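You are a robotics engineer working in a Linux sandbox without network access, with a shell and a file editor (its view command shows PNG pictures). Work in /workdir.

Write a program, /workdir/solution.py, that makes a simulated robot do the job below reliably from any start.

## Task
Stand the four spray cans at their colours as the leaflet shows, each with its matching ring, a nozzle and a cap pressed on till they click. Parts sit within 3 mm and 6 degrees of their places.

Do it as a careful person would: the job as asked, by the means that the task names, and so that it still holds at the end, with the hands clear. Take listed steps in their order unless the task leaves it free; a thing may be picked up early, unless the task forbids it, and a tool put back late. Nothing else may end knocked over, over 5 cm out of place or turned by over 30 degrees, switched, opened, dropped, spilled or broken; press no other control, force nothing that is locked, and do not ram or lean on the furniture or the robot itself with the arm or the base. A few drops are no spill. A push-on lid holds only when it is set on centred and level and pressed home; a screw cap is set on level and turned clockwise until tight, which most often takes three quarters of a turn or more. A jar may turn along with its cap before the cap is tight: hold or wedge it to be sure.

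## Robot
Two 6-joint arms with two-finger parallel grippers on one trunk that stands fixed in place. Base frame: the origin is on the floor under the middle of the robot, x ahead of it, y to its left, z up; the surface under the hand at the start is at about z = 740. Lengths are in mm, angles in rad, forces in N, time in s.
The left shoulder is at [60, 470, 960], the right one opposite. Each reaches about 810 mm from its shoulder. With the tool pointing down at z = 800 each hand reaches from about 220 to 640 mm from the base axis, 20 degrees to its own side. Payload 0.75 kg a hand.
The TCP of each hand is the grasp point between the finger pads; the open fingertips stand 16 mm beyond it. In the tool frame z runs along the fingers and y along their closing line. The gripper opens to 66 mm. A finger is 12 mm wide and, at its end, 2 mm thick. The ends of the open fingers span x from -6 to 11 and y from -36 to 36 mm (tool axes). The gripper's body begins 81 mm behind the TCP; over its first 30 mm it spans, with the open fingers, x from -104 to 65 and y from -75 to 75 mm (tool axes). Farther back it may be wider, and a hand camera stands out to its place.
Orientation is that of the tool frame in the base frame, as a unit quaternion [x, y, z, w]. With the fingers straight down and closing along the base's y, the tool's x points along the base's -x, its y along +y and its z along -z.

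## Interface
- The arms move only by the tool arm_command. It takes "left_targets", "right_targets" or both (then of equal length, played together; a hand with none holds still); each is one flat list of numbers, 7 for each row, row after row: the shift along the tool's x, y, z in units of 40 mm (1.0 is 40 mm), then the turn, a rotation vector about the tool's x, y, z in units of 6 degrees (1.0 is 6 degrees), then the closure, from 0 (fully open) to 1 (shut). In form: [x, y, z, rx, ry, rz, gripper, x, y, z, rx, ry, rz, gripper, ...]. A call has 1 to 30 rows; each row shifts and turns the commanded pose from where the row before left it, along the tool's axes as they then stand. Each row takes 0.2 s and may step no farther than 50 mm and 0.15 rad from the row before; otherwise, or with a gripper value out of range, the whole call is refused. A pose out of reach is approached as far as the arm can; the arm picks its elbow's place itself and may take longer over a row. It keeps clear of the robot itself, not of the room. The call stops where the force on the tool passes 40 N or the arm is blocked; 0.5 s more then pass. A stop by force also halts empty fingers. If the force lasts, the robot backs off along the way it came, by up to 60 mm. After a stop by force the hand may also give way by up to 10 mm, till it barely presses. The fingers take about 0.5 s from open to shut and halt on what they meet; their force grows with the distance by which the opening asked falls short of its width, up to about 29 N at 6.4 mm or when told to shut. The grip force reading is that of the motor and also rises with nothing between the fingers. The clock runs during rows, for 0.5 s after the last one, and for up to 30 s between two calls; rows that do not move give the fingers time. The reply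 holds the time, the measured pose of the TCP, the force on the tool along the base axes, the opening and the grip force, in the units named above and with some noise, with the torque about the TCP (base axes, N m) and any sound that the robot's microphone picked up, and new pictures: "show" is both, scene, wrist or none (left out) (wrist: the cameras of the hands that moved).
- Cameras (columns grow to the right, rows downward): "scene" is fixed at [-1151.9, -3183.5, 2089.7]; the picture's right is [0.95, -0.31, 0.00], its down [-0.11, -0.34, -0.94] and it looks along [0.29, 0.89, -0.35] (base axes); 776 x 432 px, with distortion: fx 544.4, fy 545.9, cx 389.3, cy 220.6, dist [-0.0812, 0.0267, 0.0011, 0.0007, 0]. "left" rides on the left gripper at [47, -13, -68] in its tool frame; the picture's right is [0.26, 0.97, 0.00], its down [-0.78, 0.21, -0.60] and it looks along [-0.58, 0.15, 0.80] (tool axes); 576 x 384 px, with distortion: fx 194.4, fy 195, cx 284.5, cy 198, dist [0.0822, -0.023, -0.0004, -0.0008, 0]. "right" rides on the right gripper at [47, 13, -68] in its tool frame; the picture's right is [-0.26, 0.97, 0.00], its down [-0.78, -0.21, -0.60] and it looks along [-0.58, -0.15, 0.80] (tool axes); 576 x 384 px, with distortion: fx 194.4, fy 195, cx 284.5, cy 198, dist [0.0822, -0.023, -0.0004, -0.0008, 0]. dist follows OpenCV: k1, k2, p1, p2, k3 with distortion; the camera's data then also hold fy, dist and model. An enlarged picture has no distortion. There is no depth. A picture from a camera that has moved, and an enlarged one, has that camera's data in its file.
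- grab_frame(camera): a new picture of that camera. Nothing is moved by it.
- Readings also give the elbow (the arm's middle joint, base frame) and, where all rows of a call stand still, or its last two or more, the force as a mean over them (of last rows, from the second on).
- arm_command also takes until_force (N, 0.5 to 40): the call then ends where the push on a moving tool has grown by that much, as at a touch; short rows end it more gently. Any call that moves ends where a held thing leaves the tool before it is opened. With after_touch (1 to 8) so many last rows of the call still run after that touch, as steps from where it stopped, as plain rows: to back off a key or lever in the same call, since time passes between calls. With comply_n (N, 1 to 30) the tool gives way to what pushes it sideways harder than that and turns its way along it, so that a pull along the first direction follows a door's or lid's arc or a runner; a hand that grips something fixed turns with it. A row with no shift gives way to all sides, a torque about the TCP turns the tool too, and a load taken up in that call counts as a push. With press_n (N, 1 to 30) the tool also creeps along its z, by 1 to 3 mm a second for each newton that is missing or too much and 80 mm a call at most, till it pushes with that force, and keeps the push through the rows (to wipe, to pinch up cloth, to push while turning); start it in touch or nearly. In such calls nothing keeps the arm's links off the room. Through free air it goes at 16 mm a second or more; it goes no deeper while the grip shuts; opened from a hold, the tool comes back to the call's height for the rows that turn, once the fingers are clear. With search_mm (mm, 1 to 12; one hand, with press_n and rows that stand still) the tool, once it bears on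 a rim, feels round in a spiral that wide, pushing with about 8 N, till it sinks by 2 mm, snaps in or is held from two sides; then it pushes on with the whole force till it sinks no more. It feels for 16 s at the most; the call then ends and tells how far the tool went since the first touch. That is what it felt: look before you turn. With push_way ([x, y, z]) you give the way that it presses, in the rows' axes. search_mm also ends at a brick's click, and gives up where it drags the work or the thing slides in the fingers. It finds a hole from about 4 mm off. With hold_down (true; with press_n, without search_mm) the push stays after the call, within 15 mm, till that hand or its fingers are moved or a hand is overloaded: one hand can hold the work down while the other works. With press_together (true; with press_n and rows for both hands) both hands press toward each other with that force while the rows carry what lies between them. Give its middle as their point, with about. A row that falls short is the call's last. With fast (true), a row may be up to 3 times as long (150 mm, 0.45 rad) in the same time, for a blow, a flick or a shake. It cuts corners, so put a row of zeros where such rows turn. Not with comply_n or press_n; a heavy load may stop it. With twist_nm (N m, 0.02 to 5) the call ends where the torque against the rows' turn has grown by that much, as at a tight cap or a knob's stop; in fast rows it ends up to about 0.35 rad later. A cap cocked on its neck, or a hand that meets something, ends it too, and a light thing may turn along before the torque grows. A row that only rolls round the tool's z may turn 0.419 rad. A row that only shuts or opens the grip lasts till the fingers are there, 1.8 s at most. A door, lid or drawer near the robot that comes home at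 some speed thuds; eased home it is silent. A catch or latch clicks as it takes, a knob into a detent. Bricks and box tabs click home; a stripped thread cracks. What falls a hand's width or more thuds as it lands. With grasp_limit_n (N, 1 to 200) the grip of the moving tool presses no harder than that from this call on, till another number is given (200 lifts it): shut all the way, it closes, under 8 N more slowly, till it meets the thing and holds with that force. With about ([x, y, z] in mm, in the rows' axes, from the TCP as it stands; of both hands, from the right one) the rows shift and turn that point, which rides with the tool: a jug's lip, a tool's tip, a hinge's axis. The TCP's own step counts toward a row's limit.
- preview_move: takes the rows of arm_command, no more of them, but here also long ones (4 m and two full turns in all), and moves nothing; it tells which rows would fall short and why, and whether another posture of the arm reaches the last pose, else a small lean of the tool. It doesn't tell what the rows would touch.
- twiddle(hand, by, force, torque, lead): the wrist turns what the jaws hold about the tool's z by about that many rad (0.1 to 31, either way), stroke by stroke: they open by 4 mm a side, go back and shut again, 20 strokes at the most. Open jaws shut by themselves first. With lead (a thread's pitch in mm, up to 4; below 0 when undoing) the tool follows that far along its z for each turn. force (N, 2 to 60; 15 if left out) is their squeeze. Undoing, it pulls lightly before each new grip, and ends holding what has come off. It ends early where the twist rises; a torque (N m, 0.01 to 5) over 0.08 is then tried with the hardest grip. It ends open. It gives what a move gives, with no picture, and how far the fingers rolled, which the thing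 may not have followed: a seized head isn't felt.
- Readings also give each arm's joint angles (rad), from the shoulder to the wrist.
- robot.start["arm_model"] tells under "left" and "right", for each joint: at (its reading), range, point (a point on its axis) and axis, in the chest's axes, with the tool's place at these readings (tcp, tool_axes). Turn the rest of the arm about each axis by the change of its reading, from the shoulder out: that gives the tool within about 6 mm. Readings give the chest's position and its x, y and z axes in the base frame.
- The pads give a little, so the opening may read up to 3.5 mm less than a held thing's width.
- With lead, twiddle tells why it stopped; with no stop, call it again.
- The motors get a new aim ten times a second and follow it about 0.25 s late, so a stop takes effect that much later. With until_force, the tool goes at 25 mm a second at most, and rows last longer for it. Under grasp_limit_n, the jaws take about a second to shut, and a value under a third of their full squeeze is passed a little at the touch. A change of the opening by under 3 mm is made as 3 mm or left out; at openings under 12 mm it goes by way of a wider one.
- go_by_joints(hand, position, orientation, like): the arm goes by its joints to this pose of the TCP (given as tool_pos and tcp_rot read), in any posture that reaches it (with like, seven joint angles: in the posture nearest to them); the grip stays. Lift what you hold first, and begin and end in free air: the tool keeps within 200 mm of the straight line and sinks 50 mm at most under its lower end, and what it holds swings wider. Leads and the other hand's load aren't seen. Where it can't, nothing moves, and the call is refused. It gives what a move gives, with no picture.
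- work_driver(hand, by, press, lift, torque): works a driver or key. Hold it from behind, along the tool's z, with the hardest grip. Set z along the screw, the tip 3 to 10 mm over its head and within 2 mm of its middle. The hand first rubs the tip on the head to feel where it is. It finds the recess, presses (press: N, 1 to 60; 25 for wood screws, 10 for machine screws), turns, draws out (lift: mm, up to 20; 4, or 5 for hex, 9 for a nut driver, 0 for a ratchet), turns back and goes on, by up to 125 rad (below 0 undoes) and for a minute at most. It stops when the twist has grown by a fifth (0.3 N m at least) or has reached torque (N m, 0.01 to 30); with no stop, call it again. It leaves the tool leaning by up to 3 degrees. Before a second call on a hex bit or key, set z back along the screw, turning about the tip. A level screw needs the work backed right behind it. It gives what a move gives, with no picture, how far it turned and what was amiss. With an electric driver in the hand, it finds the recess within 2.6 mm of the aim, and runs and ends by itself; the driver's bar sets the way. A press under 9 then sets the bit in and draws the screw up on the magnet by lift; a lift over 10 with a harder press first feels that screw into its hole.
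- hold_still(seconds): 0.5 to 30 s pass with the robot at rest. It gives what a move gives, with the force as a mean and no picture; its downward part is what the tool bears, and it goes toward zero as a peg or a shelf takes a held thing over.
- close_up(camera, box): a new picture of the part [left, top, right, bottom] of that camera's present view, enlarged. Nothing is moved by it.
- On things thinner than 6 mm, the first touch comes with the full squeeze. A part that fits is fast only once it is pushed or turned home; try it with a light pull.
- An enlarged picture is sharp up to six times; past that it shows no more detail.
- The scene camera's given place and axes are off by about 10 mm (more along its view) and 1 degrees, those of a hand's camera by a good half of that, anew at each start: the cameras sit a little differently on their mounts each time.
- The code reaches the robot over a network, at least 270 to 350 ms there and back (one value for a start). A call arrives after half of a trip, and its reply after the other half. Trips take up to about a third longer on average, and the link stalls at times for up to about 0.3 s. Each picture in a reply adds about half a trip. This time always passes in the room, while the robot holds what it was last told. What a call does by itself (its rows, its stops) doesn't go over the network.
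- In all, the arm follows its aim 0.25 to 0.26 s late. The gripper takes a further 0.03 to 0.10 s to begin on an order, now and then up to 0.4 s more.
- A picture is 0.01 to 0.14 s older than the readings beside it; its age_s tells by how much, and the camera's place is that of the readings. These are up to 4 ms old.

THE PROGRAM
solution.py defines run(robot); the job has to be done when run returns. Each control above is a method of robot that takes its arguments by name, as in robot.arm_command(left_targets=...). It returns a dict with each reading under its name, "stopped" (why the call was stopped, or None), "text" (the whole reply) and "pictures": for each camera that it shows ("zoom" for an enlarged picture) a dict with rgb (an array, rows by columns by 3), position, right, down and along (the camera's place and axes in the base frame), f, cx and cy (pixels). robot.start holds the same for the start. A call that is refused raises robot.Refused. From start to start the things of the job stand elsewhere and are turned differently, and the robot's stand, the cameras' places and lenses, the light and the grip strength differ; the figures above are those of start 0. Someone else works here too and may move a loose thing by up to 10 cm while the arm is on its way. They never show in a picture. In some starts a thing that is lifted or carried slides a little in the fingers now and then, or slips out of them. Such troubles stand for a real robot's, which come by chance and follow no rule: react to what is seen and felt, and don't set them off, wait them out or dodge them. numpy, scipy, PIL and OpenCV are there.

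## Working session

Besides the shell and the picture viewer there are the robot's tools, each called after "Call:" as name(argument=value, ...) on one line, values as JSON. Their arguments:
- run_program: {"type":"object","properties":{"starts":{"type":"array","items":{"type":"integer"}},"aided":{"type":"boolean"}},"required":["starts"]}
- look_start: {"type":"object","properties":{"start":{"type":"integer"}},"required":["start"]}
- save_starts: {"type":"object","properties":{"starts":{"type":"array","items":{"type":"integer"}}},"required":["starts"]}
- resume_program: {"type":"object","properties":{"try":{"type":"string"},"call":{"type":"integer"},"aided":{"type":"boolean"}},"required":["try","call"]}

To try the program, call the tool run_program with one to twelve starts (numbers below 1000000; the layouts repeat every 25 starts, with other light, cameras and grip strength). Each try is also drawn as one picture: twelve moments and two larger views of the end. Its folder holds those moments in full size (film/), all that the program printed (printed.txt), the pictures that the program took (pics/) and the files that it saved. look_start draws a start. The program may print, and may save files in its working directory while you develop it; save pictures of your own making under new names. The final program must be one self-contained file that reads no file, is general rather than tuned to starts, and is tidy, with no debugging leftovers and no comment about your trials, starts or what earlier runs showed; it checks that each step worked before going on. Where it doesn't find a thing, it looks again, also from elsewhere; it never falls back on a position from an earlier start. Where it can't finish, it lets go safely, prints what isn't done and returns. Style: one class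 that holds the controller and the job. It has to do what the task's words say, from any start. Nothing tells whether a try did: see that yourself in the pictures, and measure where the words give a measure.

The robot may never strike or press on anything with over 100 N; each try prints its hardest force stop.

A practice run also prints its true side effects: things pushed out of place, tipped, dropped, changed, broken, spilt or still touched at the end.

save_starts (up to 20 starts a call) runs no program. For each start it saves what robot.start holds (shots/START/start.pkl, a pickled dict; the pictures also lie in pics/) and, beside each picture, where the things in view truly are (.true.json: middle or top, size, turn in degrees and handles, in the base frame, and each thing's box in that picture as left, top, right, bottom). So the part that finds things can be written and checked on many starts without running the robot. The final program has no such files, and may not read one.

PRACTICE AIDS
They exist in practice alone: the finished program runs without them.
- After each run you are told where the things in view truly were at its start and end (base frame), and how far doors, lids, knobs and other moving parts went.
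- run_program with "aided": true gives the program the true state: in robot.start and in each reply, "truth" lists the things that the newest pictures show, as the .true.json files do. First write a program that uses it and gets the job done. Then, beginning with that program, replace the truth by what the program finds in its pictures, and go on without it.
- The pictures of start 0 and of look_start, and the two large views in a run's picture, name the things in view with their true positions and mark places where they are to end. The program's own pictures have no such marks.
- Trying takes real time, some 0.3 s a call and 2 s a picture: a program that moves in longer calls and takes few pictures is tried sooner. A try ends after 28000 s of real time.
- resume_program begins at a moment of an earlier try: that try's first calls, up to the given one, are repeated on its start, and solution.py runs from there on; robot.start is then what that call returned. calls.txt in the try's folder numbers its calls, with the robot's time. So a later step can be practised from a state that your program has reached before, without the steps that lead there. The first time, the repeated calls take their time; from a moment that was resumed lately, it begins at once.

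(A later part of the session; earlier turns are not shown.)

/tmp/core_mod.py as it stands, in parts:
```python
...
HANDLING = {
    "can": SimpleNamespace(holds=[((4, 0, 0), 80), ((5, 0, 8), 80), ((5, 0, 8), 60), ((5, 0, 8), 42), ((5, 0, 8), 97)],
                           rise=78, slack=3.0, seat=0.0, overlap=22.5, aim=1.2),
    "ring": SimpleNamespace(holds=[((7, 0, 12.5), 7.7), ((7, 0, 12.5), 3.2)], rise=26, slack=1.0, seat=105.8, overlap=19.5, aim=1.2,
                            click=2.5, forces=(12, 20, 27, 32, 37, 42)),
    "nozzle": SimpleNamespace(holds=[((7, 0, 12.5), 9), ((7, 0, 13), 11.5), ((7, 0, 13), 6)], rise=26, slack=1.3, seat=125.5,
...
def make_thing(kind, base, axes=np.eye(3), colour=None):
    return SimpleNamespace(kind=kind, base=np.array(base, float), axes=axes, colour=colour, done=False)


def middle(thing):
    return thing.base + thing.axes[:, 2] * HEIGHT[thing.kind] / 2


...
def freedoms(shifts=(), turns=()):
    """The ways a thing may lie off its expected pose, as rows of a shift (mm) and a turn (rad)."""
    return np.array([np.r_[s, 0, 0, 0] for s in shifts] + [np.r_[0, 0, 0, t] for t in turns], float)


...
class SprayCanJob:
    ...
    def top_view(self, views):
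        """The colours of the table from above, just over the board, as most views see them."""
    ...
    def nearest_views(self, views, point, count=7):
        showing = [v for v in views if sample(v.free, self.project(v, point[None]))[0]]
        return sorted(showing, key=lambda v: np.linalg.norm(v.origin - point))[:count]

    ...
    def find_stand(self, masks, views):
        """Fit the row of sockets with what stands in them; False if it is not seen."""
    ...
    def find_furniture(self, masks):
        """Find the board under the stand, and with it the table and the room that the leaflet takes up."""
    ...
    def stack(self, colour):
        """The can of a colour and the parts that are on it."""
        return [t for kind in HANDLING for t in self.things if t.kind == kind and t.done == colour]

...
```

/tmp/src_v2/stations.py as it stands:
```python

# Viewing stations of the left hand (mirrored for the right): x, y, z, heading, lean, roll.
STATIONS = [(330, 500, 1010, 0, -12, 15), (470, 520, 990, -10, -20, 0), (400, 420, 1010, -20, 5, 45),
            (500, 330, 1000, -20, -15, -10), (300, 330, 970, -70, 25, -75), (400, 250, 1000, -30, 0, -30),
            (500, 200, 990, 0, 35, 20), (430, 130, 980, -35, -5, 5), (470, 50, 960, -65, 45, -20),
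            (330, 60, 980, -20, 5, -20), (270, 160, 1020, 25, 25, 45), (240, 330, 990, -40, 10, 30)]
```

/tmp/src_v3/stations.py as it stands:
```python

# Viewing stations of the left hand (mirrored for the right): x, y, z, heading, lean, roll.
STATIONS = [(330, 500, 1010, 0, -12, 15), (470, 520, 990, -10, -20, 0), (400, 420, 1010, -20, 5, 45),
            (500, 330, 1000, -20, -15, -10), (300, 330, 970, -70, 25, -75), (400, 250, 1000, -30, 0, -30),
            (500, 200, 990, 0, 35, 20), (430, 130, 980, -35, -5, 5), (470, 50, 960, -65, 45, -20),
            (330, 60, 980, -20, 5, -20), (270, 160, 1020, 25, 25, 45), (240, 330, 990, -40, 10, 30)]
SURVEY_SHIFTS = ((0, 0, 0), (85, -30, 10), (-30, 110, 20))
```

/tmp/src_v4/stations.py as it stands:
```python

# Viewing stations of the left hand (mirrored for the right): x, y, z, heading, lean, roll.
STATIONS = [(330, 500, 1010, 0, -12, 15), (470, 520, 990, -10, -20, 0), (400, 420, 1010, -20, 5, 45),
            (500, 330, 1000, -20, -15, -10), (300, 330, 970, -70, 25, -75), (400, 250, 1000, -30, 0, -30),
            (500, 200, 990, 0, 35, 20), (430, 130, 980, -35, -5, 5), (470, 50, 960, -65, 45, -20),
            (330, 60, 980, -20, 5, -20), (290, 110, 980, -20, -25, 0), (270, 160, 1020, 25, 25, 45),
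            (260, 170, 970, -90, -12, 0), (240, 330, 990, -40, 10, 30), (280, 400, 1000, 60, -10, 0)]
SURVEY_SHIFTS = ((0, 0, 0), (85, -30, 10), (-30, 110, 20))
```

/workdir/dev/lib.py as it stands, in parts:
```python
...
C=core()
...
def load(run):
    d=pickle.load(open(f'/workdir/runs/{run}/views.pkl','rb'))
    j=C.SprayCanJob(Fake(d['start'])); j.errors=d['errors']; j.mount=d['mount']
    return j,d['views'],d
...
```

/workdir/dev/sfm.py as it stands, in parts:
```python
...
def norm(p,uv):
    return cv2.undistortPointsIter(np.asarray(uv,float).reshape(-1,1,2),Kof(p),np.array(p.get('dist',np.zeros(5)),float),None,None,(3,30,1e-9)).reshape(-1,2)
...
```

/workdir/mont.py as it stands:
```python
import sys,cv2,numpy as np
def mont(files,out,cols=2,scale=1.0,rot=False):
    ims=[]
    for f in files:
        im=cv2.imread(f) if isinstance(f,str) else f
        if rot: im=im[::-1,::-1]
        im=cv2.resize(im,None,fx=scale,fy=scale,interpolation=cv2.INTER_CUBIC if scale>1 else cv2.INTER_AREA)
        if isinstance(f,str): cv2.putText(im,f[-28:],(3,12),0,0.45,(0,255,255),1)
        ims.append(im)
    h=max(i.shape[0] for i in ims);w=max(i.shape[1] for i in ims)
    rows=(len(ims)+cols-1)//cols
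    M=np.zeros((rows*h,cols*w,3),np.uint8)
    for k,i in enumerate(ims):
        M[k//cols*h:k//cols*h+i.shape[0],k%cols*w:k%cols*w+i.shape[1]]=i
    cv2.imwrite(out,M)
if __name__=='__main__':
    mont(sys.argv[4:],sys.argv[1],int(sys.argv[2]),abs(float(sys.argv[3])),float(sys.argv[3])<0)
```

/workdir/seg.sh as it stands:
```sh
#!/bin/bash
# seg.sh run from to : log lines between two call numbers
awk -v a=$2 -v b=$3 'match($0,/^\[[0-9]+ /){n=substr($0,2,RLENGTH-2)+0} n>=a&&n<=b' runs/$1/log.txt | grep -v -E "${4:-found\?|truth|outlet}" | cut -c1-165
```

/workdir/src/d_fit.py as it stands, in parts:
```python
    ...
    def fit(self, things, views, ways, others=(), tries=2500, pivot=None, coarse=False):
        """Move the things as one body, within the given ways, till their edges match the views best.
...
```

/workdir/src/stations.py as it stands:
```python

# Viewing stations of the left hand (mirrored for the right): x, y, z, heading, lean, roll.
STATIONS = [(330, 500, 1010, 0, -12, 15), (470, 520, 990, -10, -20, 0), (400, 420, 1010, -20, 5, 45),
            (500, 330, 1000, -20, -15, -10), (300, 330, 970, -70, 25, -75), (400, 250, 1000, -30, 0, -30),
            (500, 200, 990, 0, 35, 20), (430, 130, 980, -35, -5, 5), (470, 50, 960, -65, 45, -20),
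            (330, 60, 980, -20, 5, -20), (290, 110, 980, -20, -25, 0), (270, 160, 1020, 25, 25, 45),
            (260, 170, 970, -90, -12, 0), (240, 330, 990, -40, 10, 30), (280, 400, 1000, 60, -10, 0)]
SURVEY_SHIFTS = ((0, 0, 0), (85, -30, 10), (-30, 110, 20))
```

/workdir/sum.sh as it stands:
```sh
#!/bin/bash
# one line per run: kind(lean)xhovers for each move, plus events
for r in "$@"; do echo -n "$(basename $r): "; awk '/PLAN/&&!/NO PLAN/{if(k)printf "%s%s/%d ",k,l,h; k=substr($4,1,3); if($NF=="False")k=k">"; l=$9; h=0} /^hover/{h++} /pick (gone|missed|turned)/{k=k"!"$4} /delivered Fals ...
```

Call:
run_program(starts=[6,15,4,21], aided=true)

```text
start 6: the program ran to its end; ended at 2347 s after 1251 calls; force stops 0; side effects: none; picture: runs/023_start6/film.png
truly, at the start (base frame, mm): can stand middle [440.0, 50.0, 764.0], turned -90.0 degrees; red spray can middle [304.0, 248.0, 813.0], turned 104.0 degrees; yellow spray can middle [449.0, 540.0, 766.0], turned -1.0 degrees; green spray can middle [453.0, 262.0, 813.0], turned -172.0 degrees; blue spray can middle [349.0, 428.0, 813.0], turned -150.0 degrees; red colour ring middle [335.0, 9.0, 754.0], turned -90.0 degrees; black safety cap middle [293.0, -225.0, 763.0], turned 23.0 degrees; yellow colour ring middle [335.0, 175.0, 754.0], turned -90.0 degrees; black safety cap middle [405.0, -271.0, 763.0], turned -136.0 degrees; green colour ring middle [324.0, -67.0, 754.0], turned -36.0 degrees; black safety cap middle [433.0, -169.0, 763.0], turned 110.0 degrees; blue colour ring middle [335.0, 92.0, 754.0], turned -90.0 degrees; black safety cap middle [440.0, -356.0, 759.0], turned -21.0 degrees; custom can board middle [370.0, 50.0, 744.0], turned -90.0 degrees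; custom can leaflet middle [664.0, 70.0, 873.0], turned -89.0 degrees
truly, at the end (base frame, mm): can stand middle [440.0, 50.0, 764.0], turned -90.0 degrees; red spray can middle [450.0, 169.0, 823.0], turned 94.0 degrees; yellow spray can middle [449.0, 90.0, 823.0], turned -114.0 degrees; green spray can middle [450.0, 9.0, 823.0], turned 138.0 degrees; blue spray can middle [450.0, -70.0, 823.0], turned -150.0 degrees; red colour ring middle [450.0, 169.0, 870.0], turned -70.0 degrees; yellow colour ring middle [449.0, 90.0, 870.0], turned -119.0 degrees; black safety cap middle [450.0, 169.0, 890.0], turned 109.0 degrees
stacks {'red': 4, 'yellow': 4, 'green': 4, 'blue': 4} cpu 365

start 15: the program ran to its end; ended at 2251 s after 1230 calls; force stops 0; side effects: none; picture: runs/023_start15/film.png
truly, at the start (base frame, mm): can stand middle [440.0, 0.0, 764.0], turned -90.0 degrees; red spray can middle [299.0, 243.0, 813.0], turned 93.0 degrees; yellow spray can middle [474.0, 352.0, 813.0], turned -136.0 degrees; green spray can middle [500.0, 272.0, 813.0], turned 75.0 degrees; blue spray can middle [358.0, 367.0, 813.0], turned -78.0 degrees; red colour ring middle [335.0, -41.0, 754.0], turned -90.0 degrees; white nozzle middle [258.0, 90.0, 755.0], turned -90.0 degrees; black safety cap middle [386.0, -262.0, 763.0], turned 12.0 degrees; yellow colour ring middle [335.0, 125.0, 754.0], turned -90.0 degrees; white nozzle middle [258.0, 30.0, 755.0], turned -90.0 degrees; black safety cap middle [398.0, -406.0, 759.0], turned -122.0 degrees; green colour ring middle [299.0, -172.0, 754.0], turned 117.0 degrees; white nozzle middle [258.0, -3.0, 755.0], turned 105.0 degrees; black safety cap middle [502.0, -213.0, 763.0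], turned 152.0 degrees; blue colour ring middle [335.0, 42.0, 754.0], turned -90.0 degrees; white nozzle middle [258.0, -90.0, 755.0], turned -90.0 degrees
truly, at the end (base frame, mm): can stand middle [440.0, -1.0, 764.0], turned -90.0 degrees; red spray can middle [450.0, 119.0, 823.0], turned 73.0 degrees; yellow spray can middle [451.0, 39.0, 823.0], turned -135.0 degrees; green spray can middle [450.0, -41.0, 823.0], turned 56.0 degrees; blue spray can middle [450.0, -120.0, 823.0], turned -97.0 degrees; black safety cap middle [398.0, -407.0, 759.0], turned -122.0 degrees; green colour ring middle [450.0, -41.0, 870.0], turned 65.0 degrees; blue colour ring middle [450.0, -120.0, 870.0], turned -109.0 degrees; black safety cap middle [450.0, -120.0, 890.0], turned 123.0 degrees
stacks {'red': 4, 'yellow': 1, 'green': 4, 'blue': 4} cpu 381

start 4: the program ran to its end; ended at 2143 s after 1142 calls; force stops 0; side effects: none; picture: runs/023_start4/film.png
truly, at the start (base frame, mm): can stand middle [443.0, 100.0, 764.0], turned -91.0 degrees; red spray can middle [376.0, 345.0, 813.0], turned -91.0 degrees; yellow spray can middle [412.0, 441.0, 813.0], turned -114.0 degrees; green spray can middle [510.0, 330.0, 813.0], turned 170.0 degrees; blue spray can middle [299.0, 388.0, 813.0], turned -110.0 degrees; red colour ring middle [338.0, 60.0, 754.0], turned -91.0 degrees; white nozzle middle [262.0, 192.0, 755.0], turned -91.0 degrees; black safety cap middle [297.0, -180.0, 763.0], turned -36.0 degrees; yellow colour ring middle [309.0, 243.0, 754.0], turned -85.0 degrees; white nozzle middle [262.0, 132.0, 755.0], turned -91.0 degrees; black safety cap middle [370.0, -224.0, 763.0], turned -91.0 degrees; green colour ring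 middle [332.0, -41.0, 754.0], turned -74.0 degrees; white nozzle middle [261.0, 72.0, 755.0], turned -91.0 degrees; black safety cap middle [433.0, -128.0, 763.0], turned -127.0 degrees; blue colour ring middle [324.0, 140.0, 754.0], turned -55.0 degrees; white nozzle middle [260.0, 12.0, 755.0], turned -91.0 degrees
truly, at the end (base frame, mm): can stand middle [444.0, 99.0, 764.0], turned -91.0 degrees; red spray can middle [456.0, 219.0, 823.0], turned -131.0 degrees; yellow spray can middle [455.0, 139.0, 823.0], turned -177.0 degrees; green spray can middle [454.0, 60.0, 823.0], turned 139.0 degrees; blue spray can middle [452.0, -21.0, 823.0], turned -80.0 degrees; red colour ring middle [456.0, 219.0, 870.0], turned -61.0 degrees; black safety cap middle [455.0, 139.0, 890.0], turned 43.0 degrees; yellow colour ring middle [455.0, 139.0, 870.0], turned -86.0 degrees; black safety cap middle [452.0, -21.0, 890.0], turned -34.0 degrees; green colour ring middle [454.0, 59.0, 871.0], turned -65.0 degrees; black safety cap middle [493.0, -145.0, 763.0], turned 147.0 degrees; blue colour ring middle [452.0, -21.0, 870.0], turned 15.0 degrees; white nozzle middle [342.0, -202.0, 756.0], turned -157.0 degrees; black safety cap middle [456.0, 219.0, 890.0], turned 105.0 degrees
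stacks {'red': 4, 'yellow': 4, 'green': 1, 'blue': 4} cpu 344

start 21: the program ran to its end; ended at 2136 s after 1144 calls; force stops 0; side effects: cans green is still touched; picture: runs/023_start21/film.png
truly, at the start (base frame, mm): can stand middle [440.0, -50.0, 764.0], turned -90.0 degrees; red spray can middle [370.0, 195.0, 813.0], turned -90.0 degrees; yellow spray can middle [468.0, 442.0, 766.0], turned -8.0 degrees; green spray can middle [526.0, 211.0, 813.0], turned -133.0 degrees; blue spray can middle [360.0, 335.0, 813.0], turned 58.0 degrees; red colour ring middle [347.0, -73.0, 754.0], turned 1.0 degrees; white nozzle middle [258.0, 40.0, 755.0], turned -90.0 degrees; black safety cap middle [300.0, -314.0, 763.0], turned -114.0 degrees; yellow colour ring middle [293.0, 152.0, 754.0], turned -48.0 degrees; white nozzle middle [258.0, -20.0, 755.0], turned -90.0 degrees; black safety cap middle [370.0, -375.0, 763.0], turned -90.0 degrees; green colour ring middle [311.0, -216.0, 754.0], turned -161.0 degrees; white nozzle middle [258.0, -80.0, 755.0], turned -90.0 degrees; black safety cap middle [490.0, -265.0, 763.0], turned -163.0 degrees; blue colour ring middle [335.0, -8.0, 754.0], turned -90.0 degrees; white nozzle middle [258.0, -140.0, 755.0], turned -90.0 degrees
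truly, at the end (base frame, mm): can stand middle [443.0, -51.0, 764.0], turned -90.0 degrees; red spray can middle [453.0, 69.0, 823.0], turned -99.0 degrees; yellow spray can middle [454.0, -11.0, 823.0], turned -74.0 degrees; green spray can middle [199.0, 131.0, 769.0], turned 0.0 degrees; blue spray can middle [452.0, -171.0, 823.0], turned -2.0 degrees; red colour ring middle [453.0, 69.0, 870.0], turned 21.0 degrees; yellow colour ring middle [454.0, -11.0, 870.0], turned 12.0 degrees; white nozzle middle [282.0, 115.0, 755.0], turned -47.0 degrees; black safety cap middle [453.0, 69.0, 890.0], turned -10.0 degrees; green colour ring middle [314.0, -216.0, 754.0], turned -161.0 degrees; black safety cap middle [454.0, -11.0, 892.0], turned 172.0 degrees; blue colour ring middle [452.0, -171.0, 870.0], turned -110.0 degrees; black safety cap middle [452.0, -171.0, 890.0], turned -60.0 degrees
stacks {'red': 4, 'yellow': 4, 'green': 0, 'blue': 4} cpu 377
```

```bash
cd /workdir; ./sum.sh runs/023_*; for s in 6 15 4 21; do echo == $s; grep -E "DROPPED|ODD|NO PLAN|missing \[\(" runs/023_start$s/log.txt | cut -c1-150 | uniq | head -30; grep "truth white nozzle.* 89[0-9]" runs/023_start$s/log.txt | sort -u | tail -4; done
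```

```text
023_start15: can25/1 can25/2 can5/3 can>5/0 can44/1 MISSING MISSING MISSING rin!DROP!FAIL15/0 MISSING NOPLAN-ring-yellow rin!DROP!FAIL38/1 rin15/1 rin15/1 NOPLAN-ring-yellow rin15/1 MISSING noz!DROP!FAIL25/0 noz15/1 noz!turned5/0 MISSING noz>!DROP!FAIL5/0 noz!turned5/0 noz5/1 noz!turned5/0 noz>5/0 noz!turned5/0 noz5/1 MISSING cap!DROP!FAIL25/0 MISSING cap!DROP!FAIL25/0 cap25/1 cap~!reach~44/1 cap5/1
023_start21: can50/1 can15/1 can>5/0 NOPLAN-can-green can!gone15/0 can>5/0 NOPLAN-can-green can25/1 rin25/1 rin!gone25/0 rin32/1 rin5/1 noz!turned25/0 noz>5/0 noz!DROP!FAIL32/0 noz!turned32/0 noz>5/0 noz!DROP!FAIL15/0 noz15/1 noz5/1 noz!turned32/0 noz>5/0 noz32/1 MISSING cap!DROP!DROP!FAIL32/1 cap32/6 cap~~44/3 cap5/1
023_start4: can32/1 can15/1 can5/2 can5/1 rin!DROP32/1 MISSING MISSING MISSING NOPLAN-ring-green rin!DROP!FAIL15/0 rin5/1 NOPLAN-ring-green rin5/1 noz!turned25/0 noz>5/0 MISSING noz!DROP!FAIL25/0 MISSING noz!DROP!FAIL25/1 noz!turned38/0 noz>5/0 noz5/1 noz!turned5/0 noz!turned5/0 noz5/3 noz>!turned5/0 noz!turned32/0 noz>5/0 noz25/1 MISSING cap!thud!DROP!FAIL25/0 cap!turned25/0 cap!DROP25/1 cap~~44/1 cap>5/0 cap5/1
023_start6: can25/1 can>38/0 can15/2 can50/1 can5/1 rin!thud!DROP!FAIL25/0 rin!DROP!FAIL25/0 rin25/1 rin!FAIL25/1 rin15/1 rin15/1 rin5/1 noz!turned25/0 noz>5/0 noz32/1 noz>!DROP!FAIL5/0 noz!DROP!FAIL15/0 noz15/1 noz!turned15/0 noz15/1 noz!turned5/0 noz!turned5/0 noz>5/0 noz5/1 cap32/1 cap!thud!DROP!FAIL15/0 cap!DROP!FAIL15/0 cap15/1 cap~~44/1 cap>5/0 cap5/1
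== 6
   ODD yellow spray can [449.0, 540.0, 766.0] tilt 90 found 90
   ODD black safety cap [440.0, -356.0, 759.0] tilt 15 found 14
DROPPED 265 ring green [453.92   2.35 931.95] 0.0
   ODD green colour ring [390.0, 7.0, 763.0] tilt 23 found 20
   ODD black safety cap [440.0, -356.0, 759.0] tilt 15 found 14
DROPPED 341 ring green [383.72   1.94 797.78] 0.0
   ODD black safety cap [440.0, -356.0, 759.0] tilt 15 found 15
DROPPED 649 nozzle None [297.22   2.9  787.9 ] 0.0
   ODD black safety cap [440.0, -357.0, 759.0] tilt 15 found 15
DROPPED 726 nozzle None [356.94 -74.36 788.82] 0.0
   ODD black safety cap [440.0, -357.0, 759.0] tilt 15 found 14
DROPPED 980 cap None [387.66 -76.82 932.91] 0.0
   ODD black safety cap [440.0, -357.0, 759.0] tilt 15 found 14
DROPPED 1056 cap None [319.44 -92.93 793.48] 0.0
   ODD black safety cap [440.0, -357.0, 759.0] tilt 15 found 14
   truth white nozzle [450.0, -69.0, 890.0] tilt 0 yaw -89.0
   truth white nozzle [450.0, 169.0, 890.0] tilt 0 yaw -90.0
   truth white nozzle [450.0, 90.0, 890.0] tilt 0 yaw -90.0
   truth white nozzle [451.0, 10.0, 890.0] tilt 0 yaw -91.0
== 15
   ODD black safety cap [398.0, -406.0, 759.0] tilt 15 found 13
   ODD black safety cap [497.0, -398.0, 761.0] tilt 22 found 20
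DROPPED 270 ring yellow [351.75  36.77 897.28] 0.0
   ODD yellow colour ring [354.0, 41.0, 761.0] tilt 17 found 16
   ODD blue colour ring [335.0, 42.0, 754.0] tilt 0 found None
   ODD black safety cap [497.0, -399.0, 761.0] tilt 21 found 20
   ODD black safety cap [398.0, -407.0, 759.0] tilt 15 found 14
[337 t590] missing [('ring', 'blue', 1)] 
   ODD yellow colour ring [354.0, 41.0, 761.0] tilt 17 found 16
   ODD black safety cap [398.0, -407.0, 759.0] tilt 15 found 14
   ODD blue colour ring [335.0, 42.0, 754.0] tilt 0 found None
   ODD black safety cap [497.0, -399.0, 761.0] tilt 21 found 20
[401 t700] missing [('ring', 'blue', 1)] 
   ODD yellow colour ring [354.0, 41.0, 761.0] tilt 17 found 16
   ODD black safety cap [398.0, -407.0, 759.0] tilt 15 found 14
   ODD blue colour ring [335.0, 42.0, 754.0] tilt 0 found None
   ODD black safety cap [497.0, -399.0, 761.0] tilt 21 found 20
[465 t795] missing [('ring', 'blue', 1)] 
DROPPED 487 ring yellow [446.74  39.63 908.3 ] 0.0
   ODD yellow colour ring [451.0, 39.0, 871.0] tilt 0 found None
   ODD black safety cap [398.0, -407.0, 759.0] tilt 15 found 14
   ODD black safety cap [497.0, -399.0, 761.0] tilt 21 found 20
[554 t950] missing [('ring', 'yellow', 1)] 
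[554 t950] NO PLAN ring yellow [] 
[661 t1194] NO PLAN ring yellow [] 
DROPPED 682 nozzle None [278.94  77.98 869.69] 0.0
   ODD black safety cap [398.0, -407.0, 759.0] tilt 15 found 13
   ODD yellow colour ring [451.0, 39.0, 871.0] tilt 0 found None
   ODD black safety cap [497.0, -399.0, 761.0] tilt 21 found 20
[750 t1333] missing [('ring', 'yellow', 1)] 
   truth white nozzle [450.0, -120.0, 890.0] tilt 1 yaw -90.0
   truth white nozzle [450.0, -40.0, 890.0] tilt 0 yaw -89.0
   truth white nozzle [451.0, 120.0, 890.0] tilt 0 yaw -90.0
== 4
DROPPED 250 ring blue [448.82 -20.61 880.32] 50.8
DROPPED 275 ring green [452.23  57.27 912.44] 0.0
   ODD green colour ring [453.0, 60.0, 871.0] tilt 0 found None
[342 t620] missing [('ring', 'green', 1)] 
   ODD green colour ring [453.0, 60.0, 871.0] tilt 0 found None
[406 t732] missing [('ring', 'green', 1)] 
   ODD green colour ring [453.0, 60.0, 871.0] tilt 0 found None
[470 t829] missing [('ring', 'green', 1)] 
[470 t829] NO PLAN ring green [] 
[540 t987] NO PLAN ring green [] 
DROPPED 572 nozzle None [318.69  38.76 792.66] 0.0
   ODD green colour ring [453.0, 60.0, 871.0] tilt 0 found None
[641 t1151] missing [('ring', 'green', 1)] 
DROPPED 666 nozzle None [448.51 -21.33 906.06] 0.0
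   ODD green colour ring [453.0, 60.0, 871.0] tilt 0 found None
   ODD white nozzle [342.0, -202.0, 756.0] tilt 90 found 0.0
[740 t1330] missing [('ring', 'green', 1)] 
DROPPED 945 cap None [449.11 -18.47 941.47] 0.0
   ODD green colour ring [454.0, 59.0, 871.0] tilt 0 found None
   ODD black safety cap [493.0, -145.0, 763.0] tilt 180 found 0.0
   ODD white nozzle [342.0, -202.0, 756.0] tilt 90 found 0.0
[1013 t1850] missing [('ring', 'green', 1)] 
DROPPED 1040 cap None [450.09 -20.61 919.54] 35.6
   truth white nozzle [452.0, -21.0, 890.0] tilt 0 yaw -89.0
   truth white nozzle [454.0, 139.0, 890.0] tilt 0 yaw -91.0
   truth white nozzle [455.0, 139.0, 890.0] tilt 0 yaw -91.0
   truth white nozzle [456.0, 219.0, 890.0] tilt 0 yaw -89.0
== 21
   ODD yellow spray can [468.0, 442.0, 766.0] tilt 90 found 90
   ODD white nozzle [258.0, 40.0, 755.0] tilt 0 found None
   ODD green spray can [207.0, 132.0, 774.0] tilt 91 found 90
[245 t420] NO PLAN can green [array([218.78,  70.24, 772.35])] 
[303 t561] NO PLAN can green [array([218.78,  70.24, 772.35])] 
   ODD green spray can [203.0, 132.0, 773.0] tilt 91 found 90
   ODD green spray can [203.0, 132.0, 772.0] tilt 91 found 90
   ODD green spray can [202.0, 132.0, 772.0] tilt 91 found 90
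DROPPED 521 nozzle None [280.23 117.06 813.88] 0.0
   ODD green spray can [200.0, 131.0, 771.0] tilt 90 found 90
DROPPED 629 nozzle None [356.66  72.72 800.12] 0.0
   ODD green spray can [200.0, 131.0, 771.0] tilt 90 found 90
DROPPED 856 cap None [454.6   -4.33 916.79] 36.0
DROPPED 859 cap None [453.32  -4.02 934.16] 0.0
   ODD green spray can [199.0, 131.0, 770.0] tilt 90 found 90
   ODD black safety cap [452.0, -11.0, 892.0] tilt 0 found None
[927 t1725] missing [('cap', None, 1)] 
   ODD green spray can [199.0, 131.0, 770.0] tilt 90 found 90
   ODD black safety cap [453.0, -11.0, 892.0] tilt 0 found None
   truth white nozzle [451.0, -171.0, 890.0] tilt 0 yaw -91.0
   truth white nozzle [451.0, 70.0, 890.0] tilt 1 yaw -91.0
   truth white nozzle [452.0, -11.0, 890.0] tilt 0 yaw -90.0
   truth white nozzle [452.0, 70.0, 890.0] tilt 0 yaw -91.0
```

```bash
cd /workdir && ./seg.sh 023_start21 150 310 "found\?|outlet|lower" | head -90
```

```text
[150 t281] pick held 
[158 t296] held can 0.6 0.55 [1.   0.46 0.87] [-0.    0.01  1.  ] v41
[171 t323] delivered True 
   truth green spray can [207.0, 132.0, 774.0] tilt 90 yaw 11.0
   truth green colour ring [311.0, -216.0, 754.0] tilt 0 yaw -161.0
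[171 t323] PLAN can green 0.23 right 80 15 100 0 [260.    60.   745.87] [451.01 -85.22 755.87] [0. 0. 1.] True 
[175 t332] locate socket 1.12 [ 0.44  1.31 -0.3 ] [0. 0. 1.] v42
[180 t340] locate can 0.09 [2.8  3.69 5.98] [0. 0. 1.] v43
[180 t340] pick gone 
[245 t420] stand [0.49, 0.01, 0.49] 
   ODD green spray can [207.0, 132.0, 774.0] tilt 91 found 90
[245 t420] missing [] 
[245 t420] NO PLAN can green [array([218.78,  70.24, 772.35])] 
[245 t420] PLAN can blue 3.75 left 80 5 340 0 [355.44 338.37 743.07] [320.    80.   745.87] [0. 0. 1.] False 
[250 t457] locate can 0.73 [0.06 1.06 4.01] [0. 0. 1.] v74
[252 t463] at part [-0.59 -0.55 -0.01] 
[253 t465] gripped 51.0 
[254 t467] pick held 
[260 t478] held can 0.58 0.53 [0.84 0.45 0.54] [ 0. -0.  1.] v75
[267 t493] delivered True 
   truth blue spray can [322.0, 74.0, 813.0] tilt 0 yaw 18.0
   truth blue colour ring [335.0, -8.0, 754.0] tilt 0 yaw -90.0
[267 t493] PLAN can blue 0.73 right 80 25 100 0 [320.    80.   745.87] [ 452.22 -165.52  755.95] [0. 0. 1.] True 
[272 t502] locate socket 1.11 [ 0.28  1.25 -0.33] [0. 0. 1.] v76
[277 t511] locate can 0.81 [ 1.1  -1.03  0.39] [0. 0. 1.] v77
[280 t518] at part [ 0.22 -0.13 -0.31] 
[281 t520] gripped 51.0 
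[282 t523] pick held 
[287 t532] held can 0.65 0.57 [ 0.16 -0.61  0.34] [-0.01  0.02  1.  ] v78
[292 t541] held can 0.7 0.65 [ 0.07  0.07 -0.  ] [-0.  0.  1.] v79
hover 293 t543.7 r [-0.43 -0.01 24.55] [-0.22  0.13 -0.15] F [-1.1, -1.1, -2.9] w 51.0 27.1
[302 t561] delivered True 
   truth blue spray can [451.0, -170.0, 823.0] tilt 0 yaw -1.0
   truth blue colour ring [335.0, -8.0, 754.0] tilt 0 yaw -90.0
[303 t561] locate can 0.8 [0.48 0.85 1.36] [0. 0. 1.] v80
[303 t561] seated [0.48 0.85 1.36] 
[303 t561] NO PLAN can green [array([218.78,  70.24, 772.35])] 
[303 t561] PLAN ring yellow 7.84 left 7.7 25 250 0 [291.3  154.78 746.37] [450.69  -5.52 861.75] [0. 0. 1.] True 
[308 t573] locate ring 0.82 [0.13 0.02 0.66] [0. 0. 1.] v81
[310 t578] at part [-0.12  0.98 -0.75] 
```

View /workdir/runs/023_start21/film.png

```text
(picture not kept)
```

```bash
cd /workdir && head -40 runs/023_start21/log.txt | grep -E "nozzle|calib|missing|stand" | cut -c1-200; ./seg.sh 023_start21 140 171 "found\?|outlet" | head -30; cat dev/t25.py
```

```text
[64 t79] calib 0.53 
[64 t79] stand [0.06, 0.59] 
[64 t79] found? nozzle None [ 260. -138.] 0.75 [ 259.76 -137.24  747.13] [0. 0. 1.] 
[64 t79] found? nozzle None [258. -16.] 0.71 [258.32 -17.14 747.17] [0. 0. 1.] 
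[64 t79] found? nozzle None [258. -78.] 0.75 [259.2  -77.04 747.39] [0. 0. 1.] 
[64 t79] found? nozzle None [562. 106.] 0.36 [569.65 101.52 744.02] [0.02 1.   0.  ] 
   ODD white nozzle [258.0, 40.0, 755.0] tilt 0 found None
[64 t79] missing [] 
[140 t262] delivered True 
   truth red spray can [450.0, 69.0, 823.0] tilt 0 yaw -99.0
   truth red colour ring [347.0, -73.0, 754.0] tilt 0 yaw 1.0
[141 t262] locate can 0.63 [ 0.26 -0.52  0.92] [0. 0. 1.] v39
[141 t262] seated [ 0.26 -0.52  0.92] 
[141 t262] PLAN can green 3.27 left 80 5 330 0 [523.64 217.44 745.64] [260.    60.   745.87] [0. 0. 1.] False 
[146 t271] locate can 0.71 [-0.29  0.23  1.03] [0. 0. 1.] v40
[148 t277] at part [-0.48  0.63  0.47] 
[149 t279] gripped 51.0 
[150 t281] pick held 
[158 t296] held can 0.6 0.55 [1.   0.46 0.87] [-0.    0.01  1.  ] v41
  lower 167 t315.3 l [ 0.72 -1.52 13.2 ] [-0.83 -0.3  -0.07] F [-1.1, 0.4, 5.6] w 51.0 26.7
  lower 168 t317.1 l [ 0.83 -1.7  13.18] [-0.88 -0.4  -0.16] F [-2.5, 3.9, 3.4] w 51.0 26.8
[171 t323] delivered True 
   truth green spray can [207.0, 132.0, 774.0] tilt 90 yaw 11.0
   truth green colour ring [311.0, -216.0, 754.0] tilt 0 yaw -161.0
[171 t323] PLAN can green 0.23 right 80 15 100 0 [260.    60.   745.87] [451.01 -85.22 755.87] [0. 0. 1.] True 
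from lib import *
run=sys.argv[1]; a,b=int(sys.argv[2]),int(sys.argv[3])
j,V,d=load(run)
V=[v for v in V if a<=v.call<=b and v.f<250]
print(len(V))
for v in V: j.place_view(v)
points = np.dstack([C.MAP, np.full(C.MAP.shape[:2], C.TABLE_TOP + 14)])
import core_mod
keep={}
t0=C.tints
def t1(rgb,wood): keep['rgb']=rgb.copy(); return t0(rgb,wood)
C.tints=t1
m=j.top_view(V)
print(j.wood)
im=keep['rgb'].astype(np.uint8)[::-1,::-1,::-1]
w=(m['white'][::-1,::-1]*255).astype(np.uint8)
dk=(m['dark'][::-1,::-1]*255).astype(np.uint8)
out=np.vstack([im,np.dstack([w]*3),np.dstack([dk]*3)])
cv2.imwrite('/tmp/top.png',cv2.resize(out,None,fx=1.6,fy=1.6,interpolation=cv2.INTER_AREA))
```

```bash
cd /workdir/dev && python3 t25.py 023_start21 0 64
```

```text
30
[216. 184. 129.]
```

View /tmp/top.png

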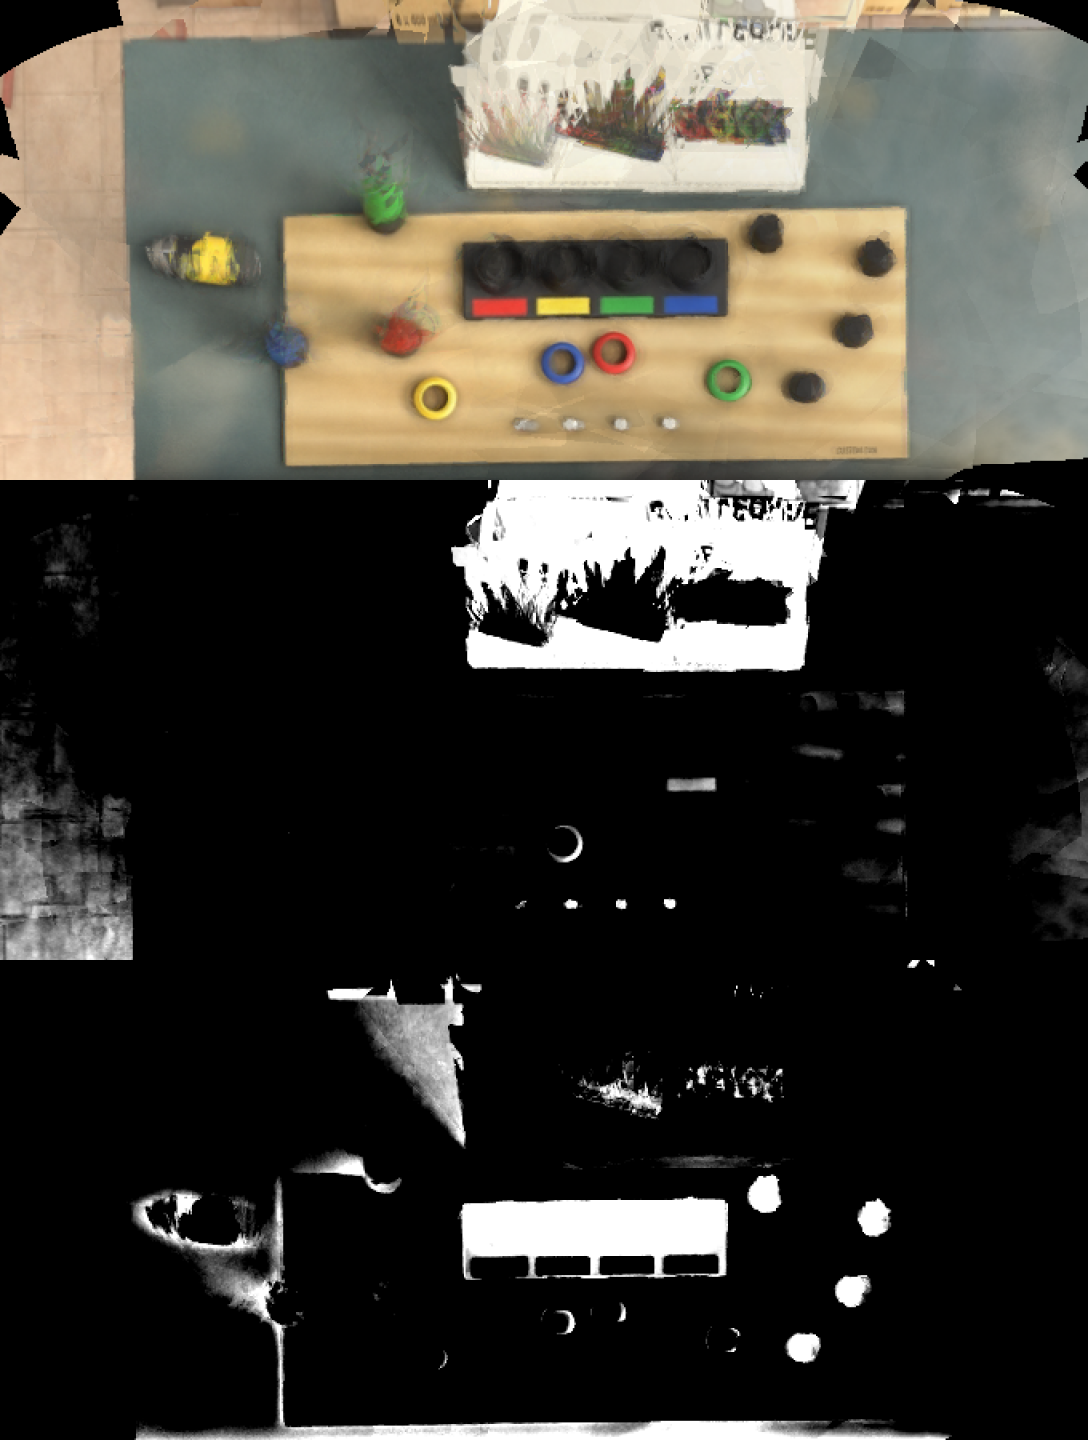

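```bash
cd /workdir && cat > dev/t44.py <<'E'
from lib import *
import re,time
from types import SimpleNamespace as NS
def surveys(V,d):
    out=[];cur=[]
    for v in V:
        if v.f<250 and v.width>64 and v.tcp[2]>940: cur.append(v)
        else:
            if len(cur)>=20: out.append(cur)
            cur=[]
    if len(cur)>=20: out.append(cur)
    return [S[:30] for S in out]
def test(run):
    j,V,d=load(run)
    SS=surveys(V,d)
    j.find_stand(j.top_view(SS[0]),SS[0]); j.find_furniture(j.top_view(SS[0]))
    for S in SS[1:]:
        j.things=[NS(**t.__dict__) for t in S[0].things if t.done]
        j.find_stand(j.top_view(S),S)
        T={(t['name'],tuple(t['centre'])) for v in S for t in v.truth}
        out=[]
        for c in C.COLOURS:
            st=j.stack(c)
            if not 0<len(st)<4: continue
            kind=list(C.HANDLING)[len(st)]; how=C.HANDLING[kind]
            th=C.make_thing(kind,st[0].base+(how.seat+how.click/2)*C.UP)
            there=any(kind in n and np.linalg.norm(C.middle(th)-p)<12 for n,p in T)
            vs=j.nearest_views(S,C.middle(th))
            m=j.fit([th],vs,C.freedoms(np.diag([2,2,3])),st)
            out.append('%s%s %.2f'%('*' if there else '',kind,m))
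        print(run,S[0].call,' '.join(out))
if __name__=='__main__':
  for r in sys.argv[1:]: test(r)
E
cd dev && (python3 t44.py 023_start4 023_start21 > /tmp/a.txt 2>&1 & python3 t44.py 023_start15 023_start6 >/tmp/b.txt 2>&1; wait; cat /tmp/a.txt /tmp/b.txt)
```

```text
023_start4 282 ring 0.28 ring 0.23 *ring 0.40 nozzle 0.02
023_start4 581 nozzle 0.06 nozzle 0.01 *ring 0.42 nozzle 0.03
023_start4 680 nozzle 0.06 nozzle 0.03 *ring 0.42 nozzle 0.03
023_start4 953 cap 0.10 cap 0.13 *ring 0.42 cap 0.04
023_start21 185 ring 0.23 ring 0.21
023_start21 349 ring 0.22 nozzle 0.02 ring 0.27
023_start21 530 nozzle 0.06 nozzle 0.02 nozzle 0.06
023_start21 637 nozzle 0.06 nozzle 0.04 nozzle 0.05
023_start21 867 cap 0.09 *cap 0.61 cap 0.11
023_start15 277 ring 0.23 ring 0.28 ring 0.25 ring 0.28
023_start15 494 ring 0.23 *ring 0.52 ring 0.27 ring 0.28
023_start15 690 nozzle 0.06 *ring 0.52 nozzle 0.03 nozzle -0.01
023_start15 800 nozzle 0.05 *ring 0.51 cap 0.04 nozzle 0.00
023_start15 986 cap 0.14 *ring 0.51 cap 0.07 cap 0.14
023_start15 1065 cap 0.13 *ring 0.51 cap 0.08 cap 0.14
023_start6 272 ring 0.25 ring 0.22 ring 0.21 ring 0.17
023_start6 349 ring 0.26 ring 0.22 ring 0.21 ring 0.17
023_start6 657 nozzle 0.05 nozzle 0.08 cap 0.11 nozzle 0.04
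023_start6 734 nozzle 0.04 nozzle 0.08 cap 0.11 nozzle 0.03
023_start6 988 cap 0.09 cap 0.04 cap 0.10
023_start6 1064 cap 0.08 cap 0.06 cap 0.11
```

```bash
cd /workdir && ./seg.sh 023_start21 927 1144 "found\?|outlet|lower|held|target" | cut -c1-140 | head -70
```

```text
[927 t1725] stand [0.46, 0.03, 0.47] 
   ODD green spray can [199.0, 131.0, 770.0] tilt 90 found 90
   ODD black safety cap [452.0, -11.0, 892.0] tilt 0 found None
[927 t1725] missing [('cap', None, 1)] 
[991 t1835] stand [0.49, 0.02, 0.49] 
   ODD green spray can [199.0, 131.0, 770.0] tilt 90 found 90
   ODD black safety cap [453.0, -11.0, 892.0] tilt 0 found None
[991 t1835] missing [] 
[991 t1835] PLAN cap yellow 3.47 right 20 32 130 0 [ 305.19 -310.18  747.28] [452.62  -5.25 873.13] [0. 0. 1.] True 
[995 t1858] locate cap 0.95 [0.27 0.52 0.15] [0. 0. 1.] v264
[997 t1862] at part [-0.24  0.22 -0.43] 
[998 t1865] gripped 36.0 
hover 1017 t1904.9 r [-0.47 -0.06 30.59] [-0.07 -0.16  0.17] F [-4.4, -4.9, -0.7] w 36.0 26.9
hover 1025 t1917.4 r [-0.54  0.62 30.46] [ 0.11 -0.31 -0.05] F [3.8, 4.1, 2.4] w 36.0 26.6
hover 1031 t1926.2 r [ 0.7   0.62 30.42] [ 0.2  -0.48  0.14] F [1.7, 2.2, 2.2] w 36.0 27.8
hover 1037 t1934.8 r [ 0.54  1.03 30.75] [ 0.51 -0.19  0.03] F [3.0, 3.0, 0.7] w 36.0 27.5
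hover 1044 t1945.2 r [ 0.51  0.18 30.4 ] [ 0.39 -0.18 -0.05] F [-0.5, -0.4, -0.8] w 36.0 27.2
   ! 1047 arm_command ['heard: snap']
hover 1051 t1955.6 r [ 0.79  0.55 30.13] [ 0.37 -0.65  0.15] F [3.6, 3.6, 5.6] w 36.0 26.4
[1056 t1965] delivered True 
   truth black safety cap [453.0, -10.0, 921.0] tilt 0 yaw 166.0
   truth black safety cap [372.0, -375.0, 763.0] tilt 0 yaw -90.0
   truth black safety cap [454.0, -10.0, 892.0] tilt 0 yaw 172.0
[1056 t1965] PLAN cap red 4.36 right 20 44 340 0 [ 375.58 -370.89  747.69] [451.96  74.75 873.13] [0. 0. 1.] True 
[1057 t1966] ROWS swing [ 0.86  0.51  1.29  0.01  0.7  -0.04] [ 0.67 -0.15  2.46  2.02 -0.72 -1.28] 
[1060 t1977] locate cap 0.91 [ 0.58  1.93 -0.85] [0. 0. 1.] v277
[1063 t1983] at part [-1.06 -0.45 -2.06] 
[1064 t1985] gripped 35.7 
[1070 t1999] ROWS swing [ 1.22  0.33  2.06  1.36 -0.33 -0.66] [ 0.92  0.7   1.08  0.16  0.61 -0.24] 
hover 1077 t2011.2 r [ 0.78  0.37 28.63] [ 0.06  0.03 -0.09] F [2.1, 2.1, -0.5] w 35.7 26.9
hover 1086 t2025.6 r [-0.14 -0.59 27.42] [-0.15 -0.09  0.05] F [-1.9, -3.4, -1.7] w 35.7 26.7
hover 1095 t2040.1 r [-0.56 -0.24 26.7 ] [-0.17  0.03 -0.22] F [-0.5, -0.7, -1.8] w 35.7 27.1
  press 12 1101 t2050.7 r [-0.82  0.03  0.05] [-0.16 -0.24  0.17] F [-4.9, -5.9, 5.2] w 35.7 26.6
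  press 18 1102 t2052.1 r [-0.51 -0.18 -0.15] [-0.19 -0.09  0.06] F [-2.3, -4.0, 8.6] w 35.7 27.1
   ! 1103 arm_command ['heard: snap']
  press 24 1103 t2053.6 r [-0.49 -0.56 -0.85] [-0.3  -0.09  0.3 ] F [3.2, 4.0, 14.7] w 35.7 27.3
[1106 t2059] delivered True 
   truth black safety cap [547.0, 75.0, 762.0] tilt 70 yaw 105.0
   truth black safety cap [453.0, 69.0, 890.0] tilt 0 yaw -10.0
   truth black safety cap [454.0, -11.0, 892.0] tilt 0 yaw 172.0
[1106 t2059] PLAN cap blue 1.23 right 20 5 10 0 [ 464.02 -397.11  746.92] [ 453.94 -165.24  873.13] [0. 0. 1.] True 
[1111 t2068] locate cap 0.96 [0.97 0.46 0.17] [0. 0. 1.] v284
[1113 t2073] at part [ 0.43 -0.36 -0.33] 
[1114 t2075] gripped 35.7 
hover 1132 t2114.4 r [-0.21  0.4  27.09] [-0.    0.07  0.31] F [-2.7, -2.8, -2.1] w 35.7 26.8
  press 12 1137 t2123.3 r [-0.1 -0.1  0. ] [ 0.12 -0.   -0.19] F [3.4, 2.7, 7.2] w 35.7 27.1
  press 18 1138 t2124.7 r [-0.01 -0.3  -0.21] [ 0.02 -0.04 -0.19] F [1.0, 1.5, 11.6] w 35.7 27.3
   ! 1139 arm_command ['heard: snap']
  press 24 1139 t2126.1 r [ 0.09 -0.3  -1.13] [-0.09 -0.09 -0.09] F [4.4, 3.4, 18.7] w 35.7 26.5
[1142 t2132] delivered True 
   truth black safety cap [547.0, 75.0, 762.0] tilt 70 yaw 107.0
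   truth black safety cap [453.0, 69.0, 890.0] tilt 0 yaw -10.0
   truth black safety cap [454.0, -11.0, 892.0] tilt 0 yaw 172.0
```

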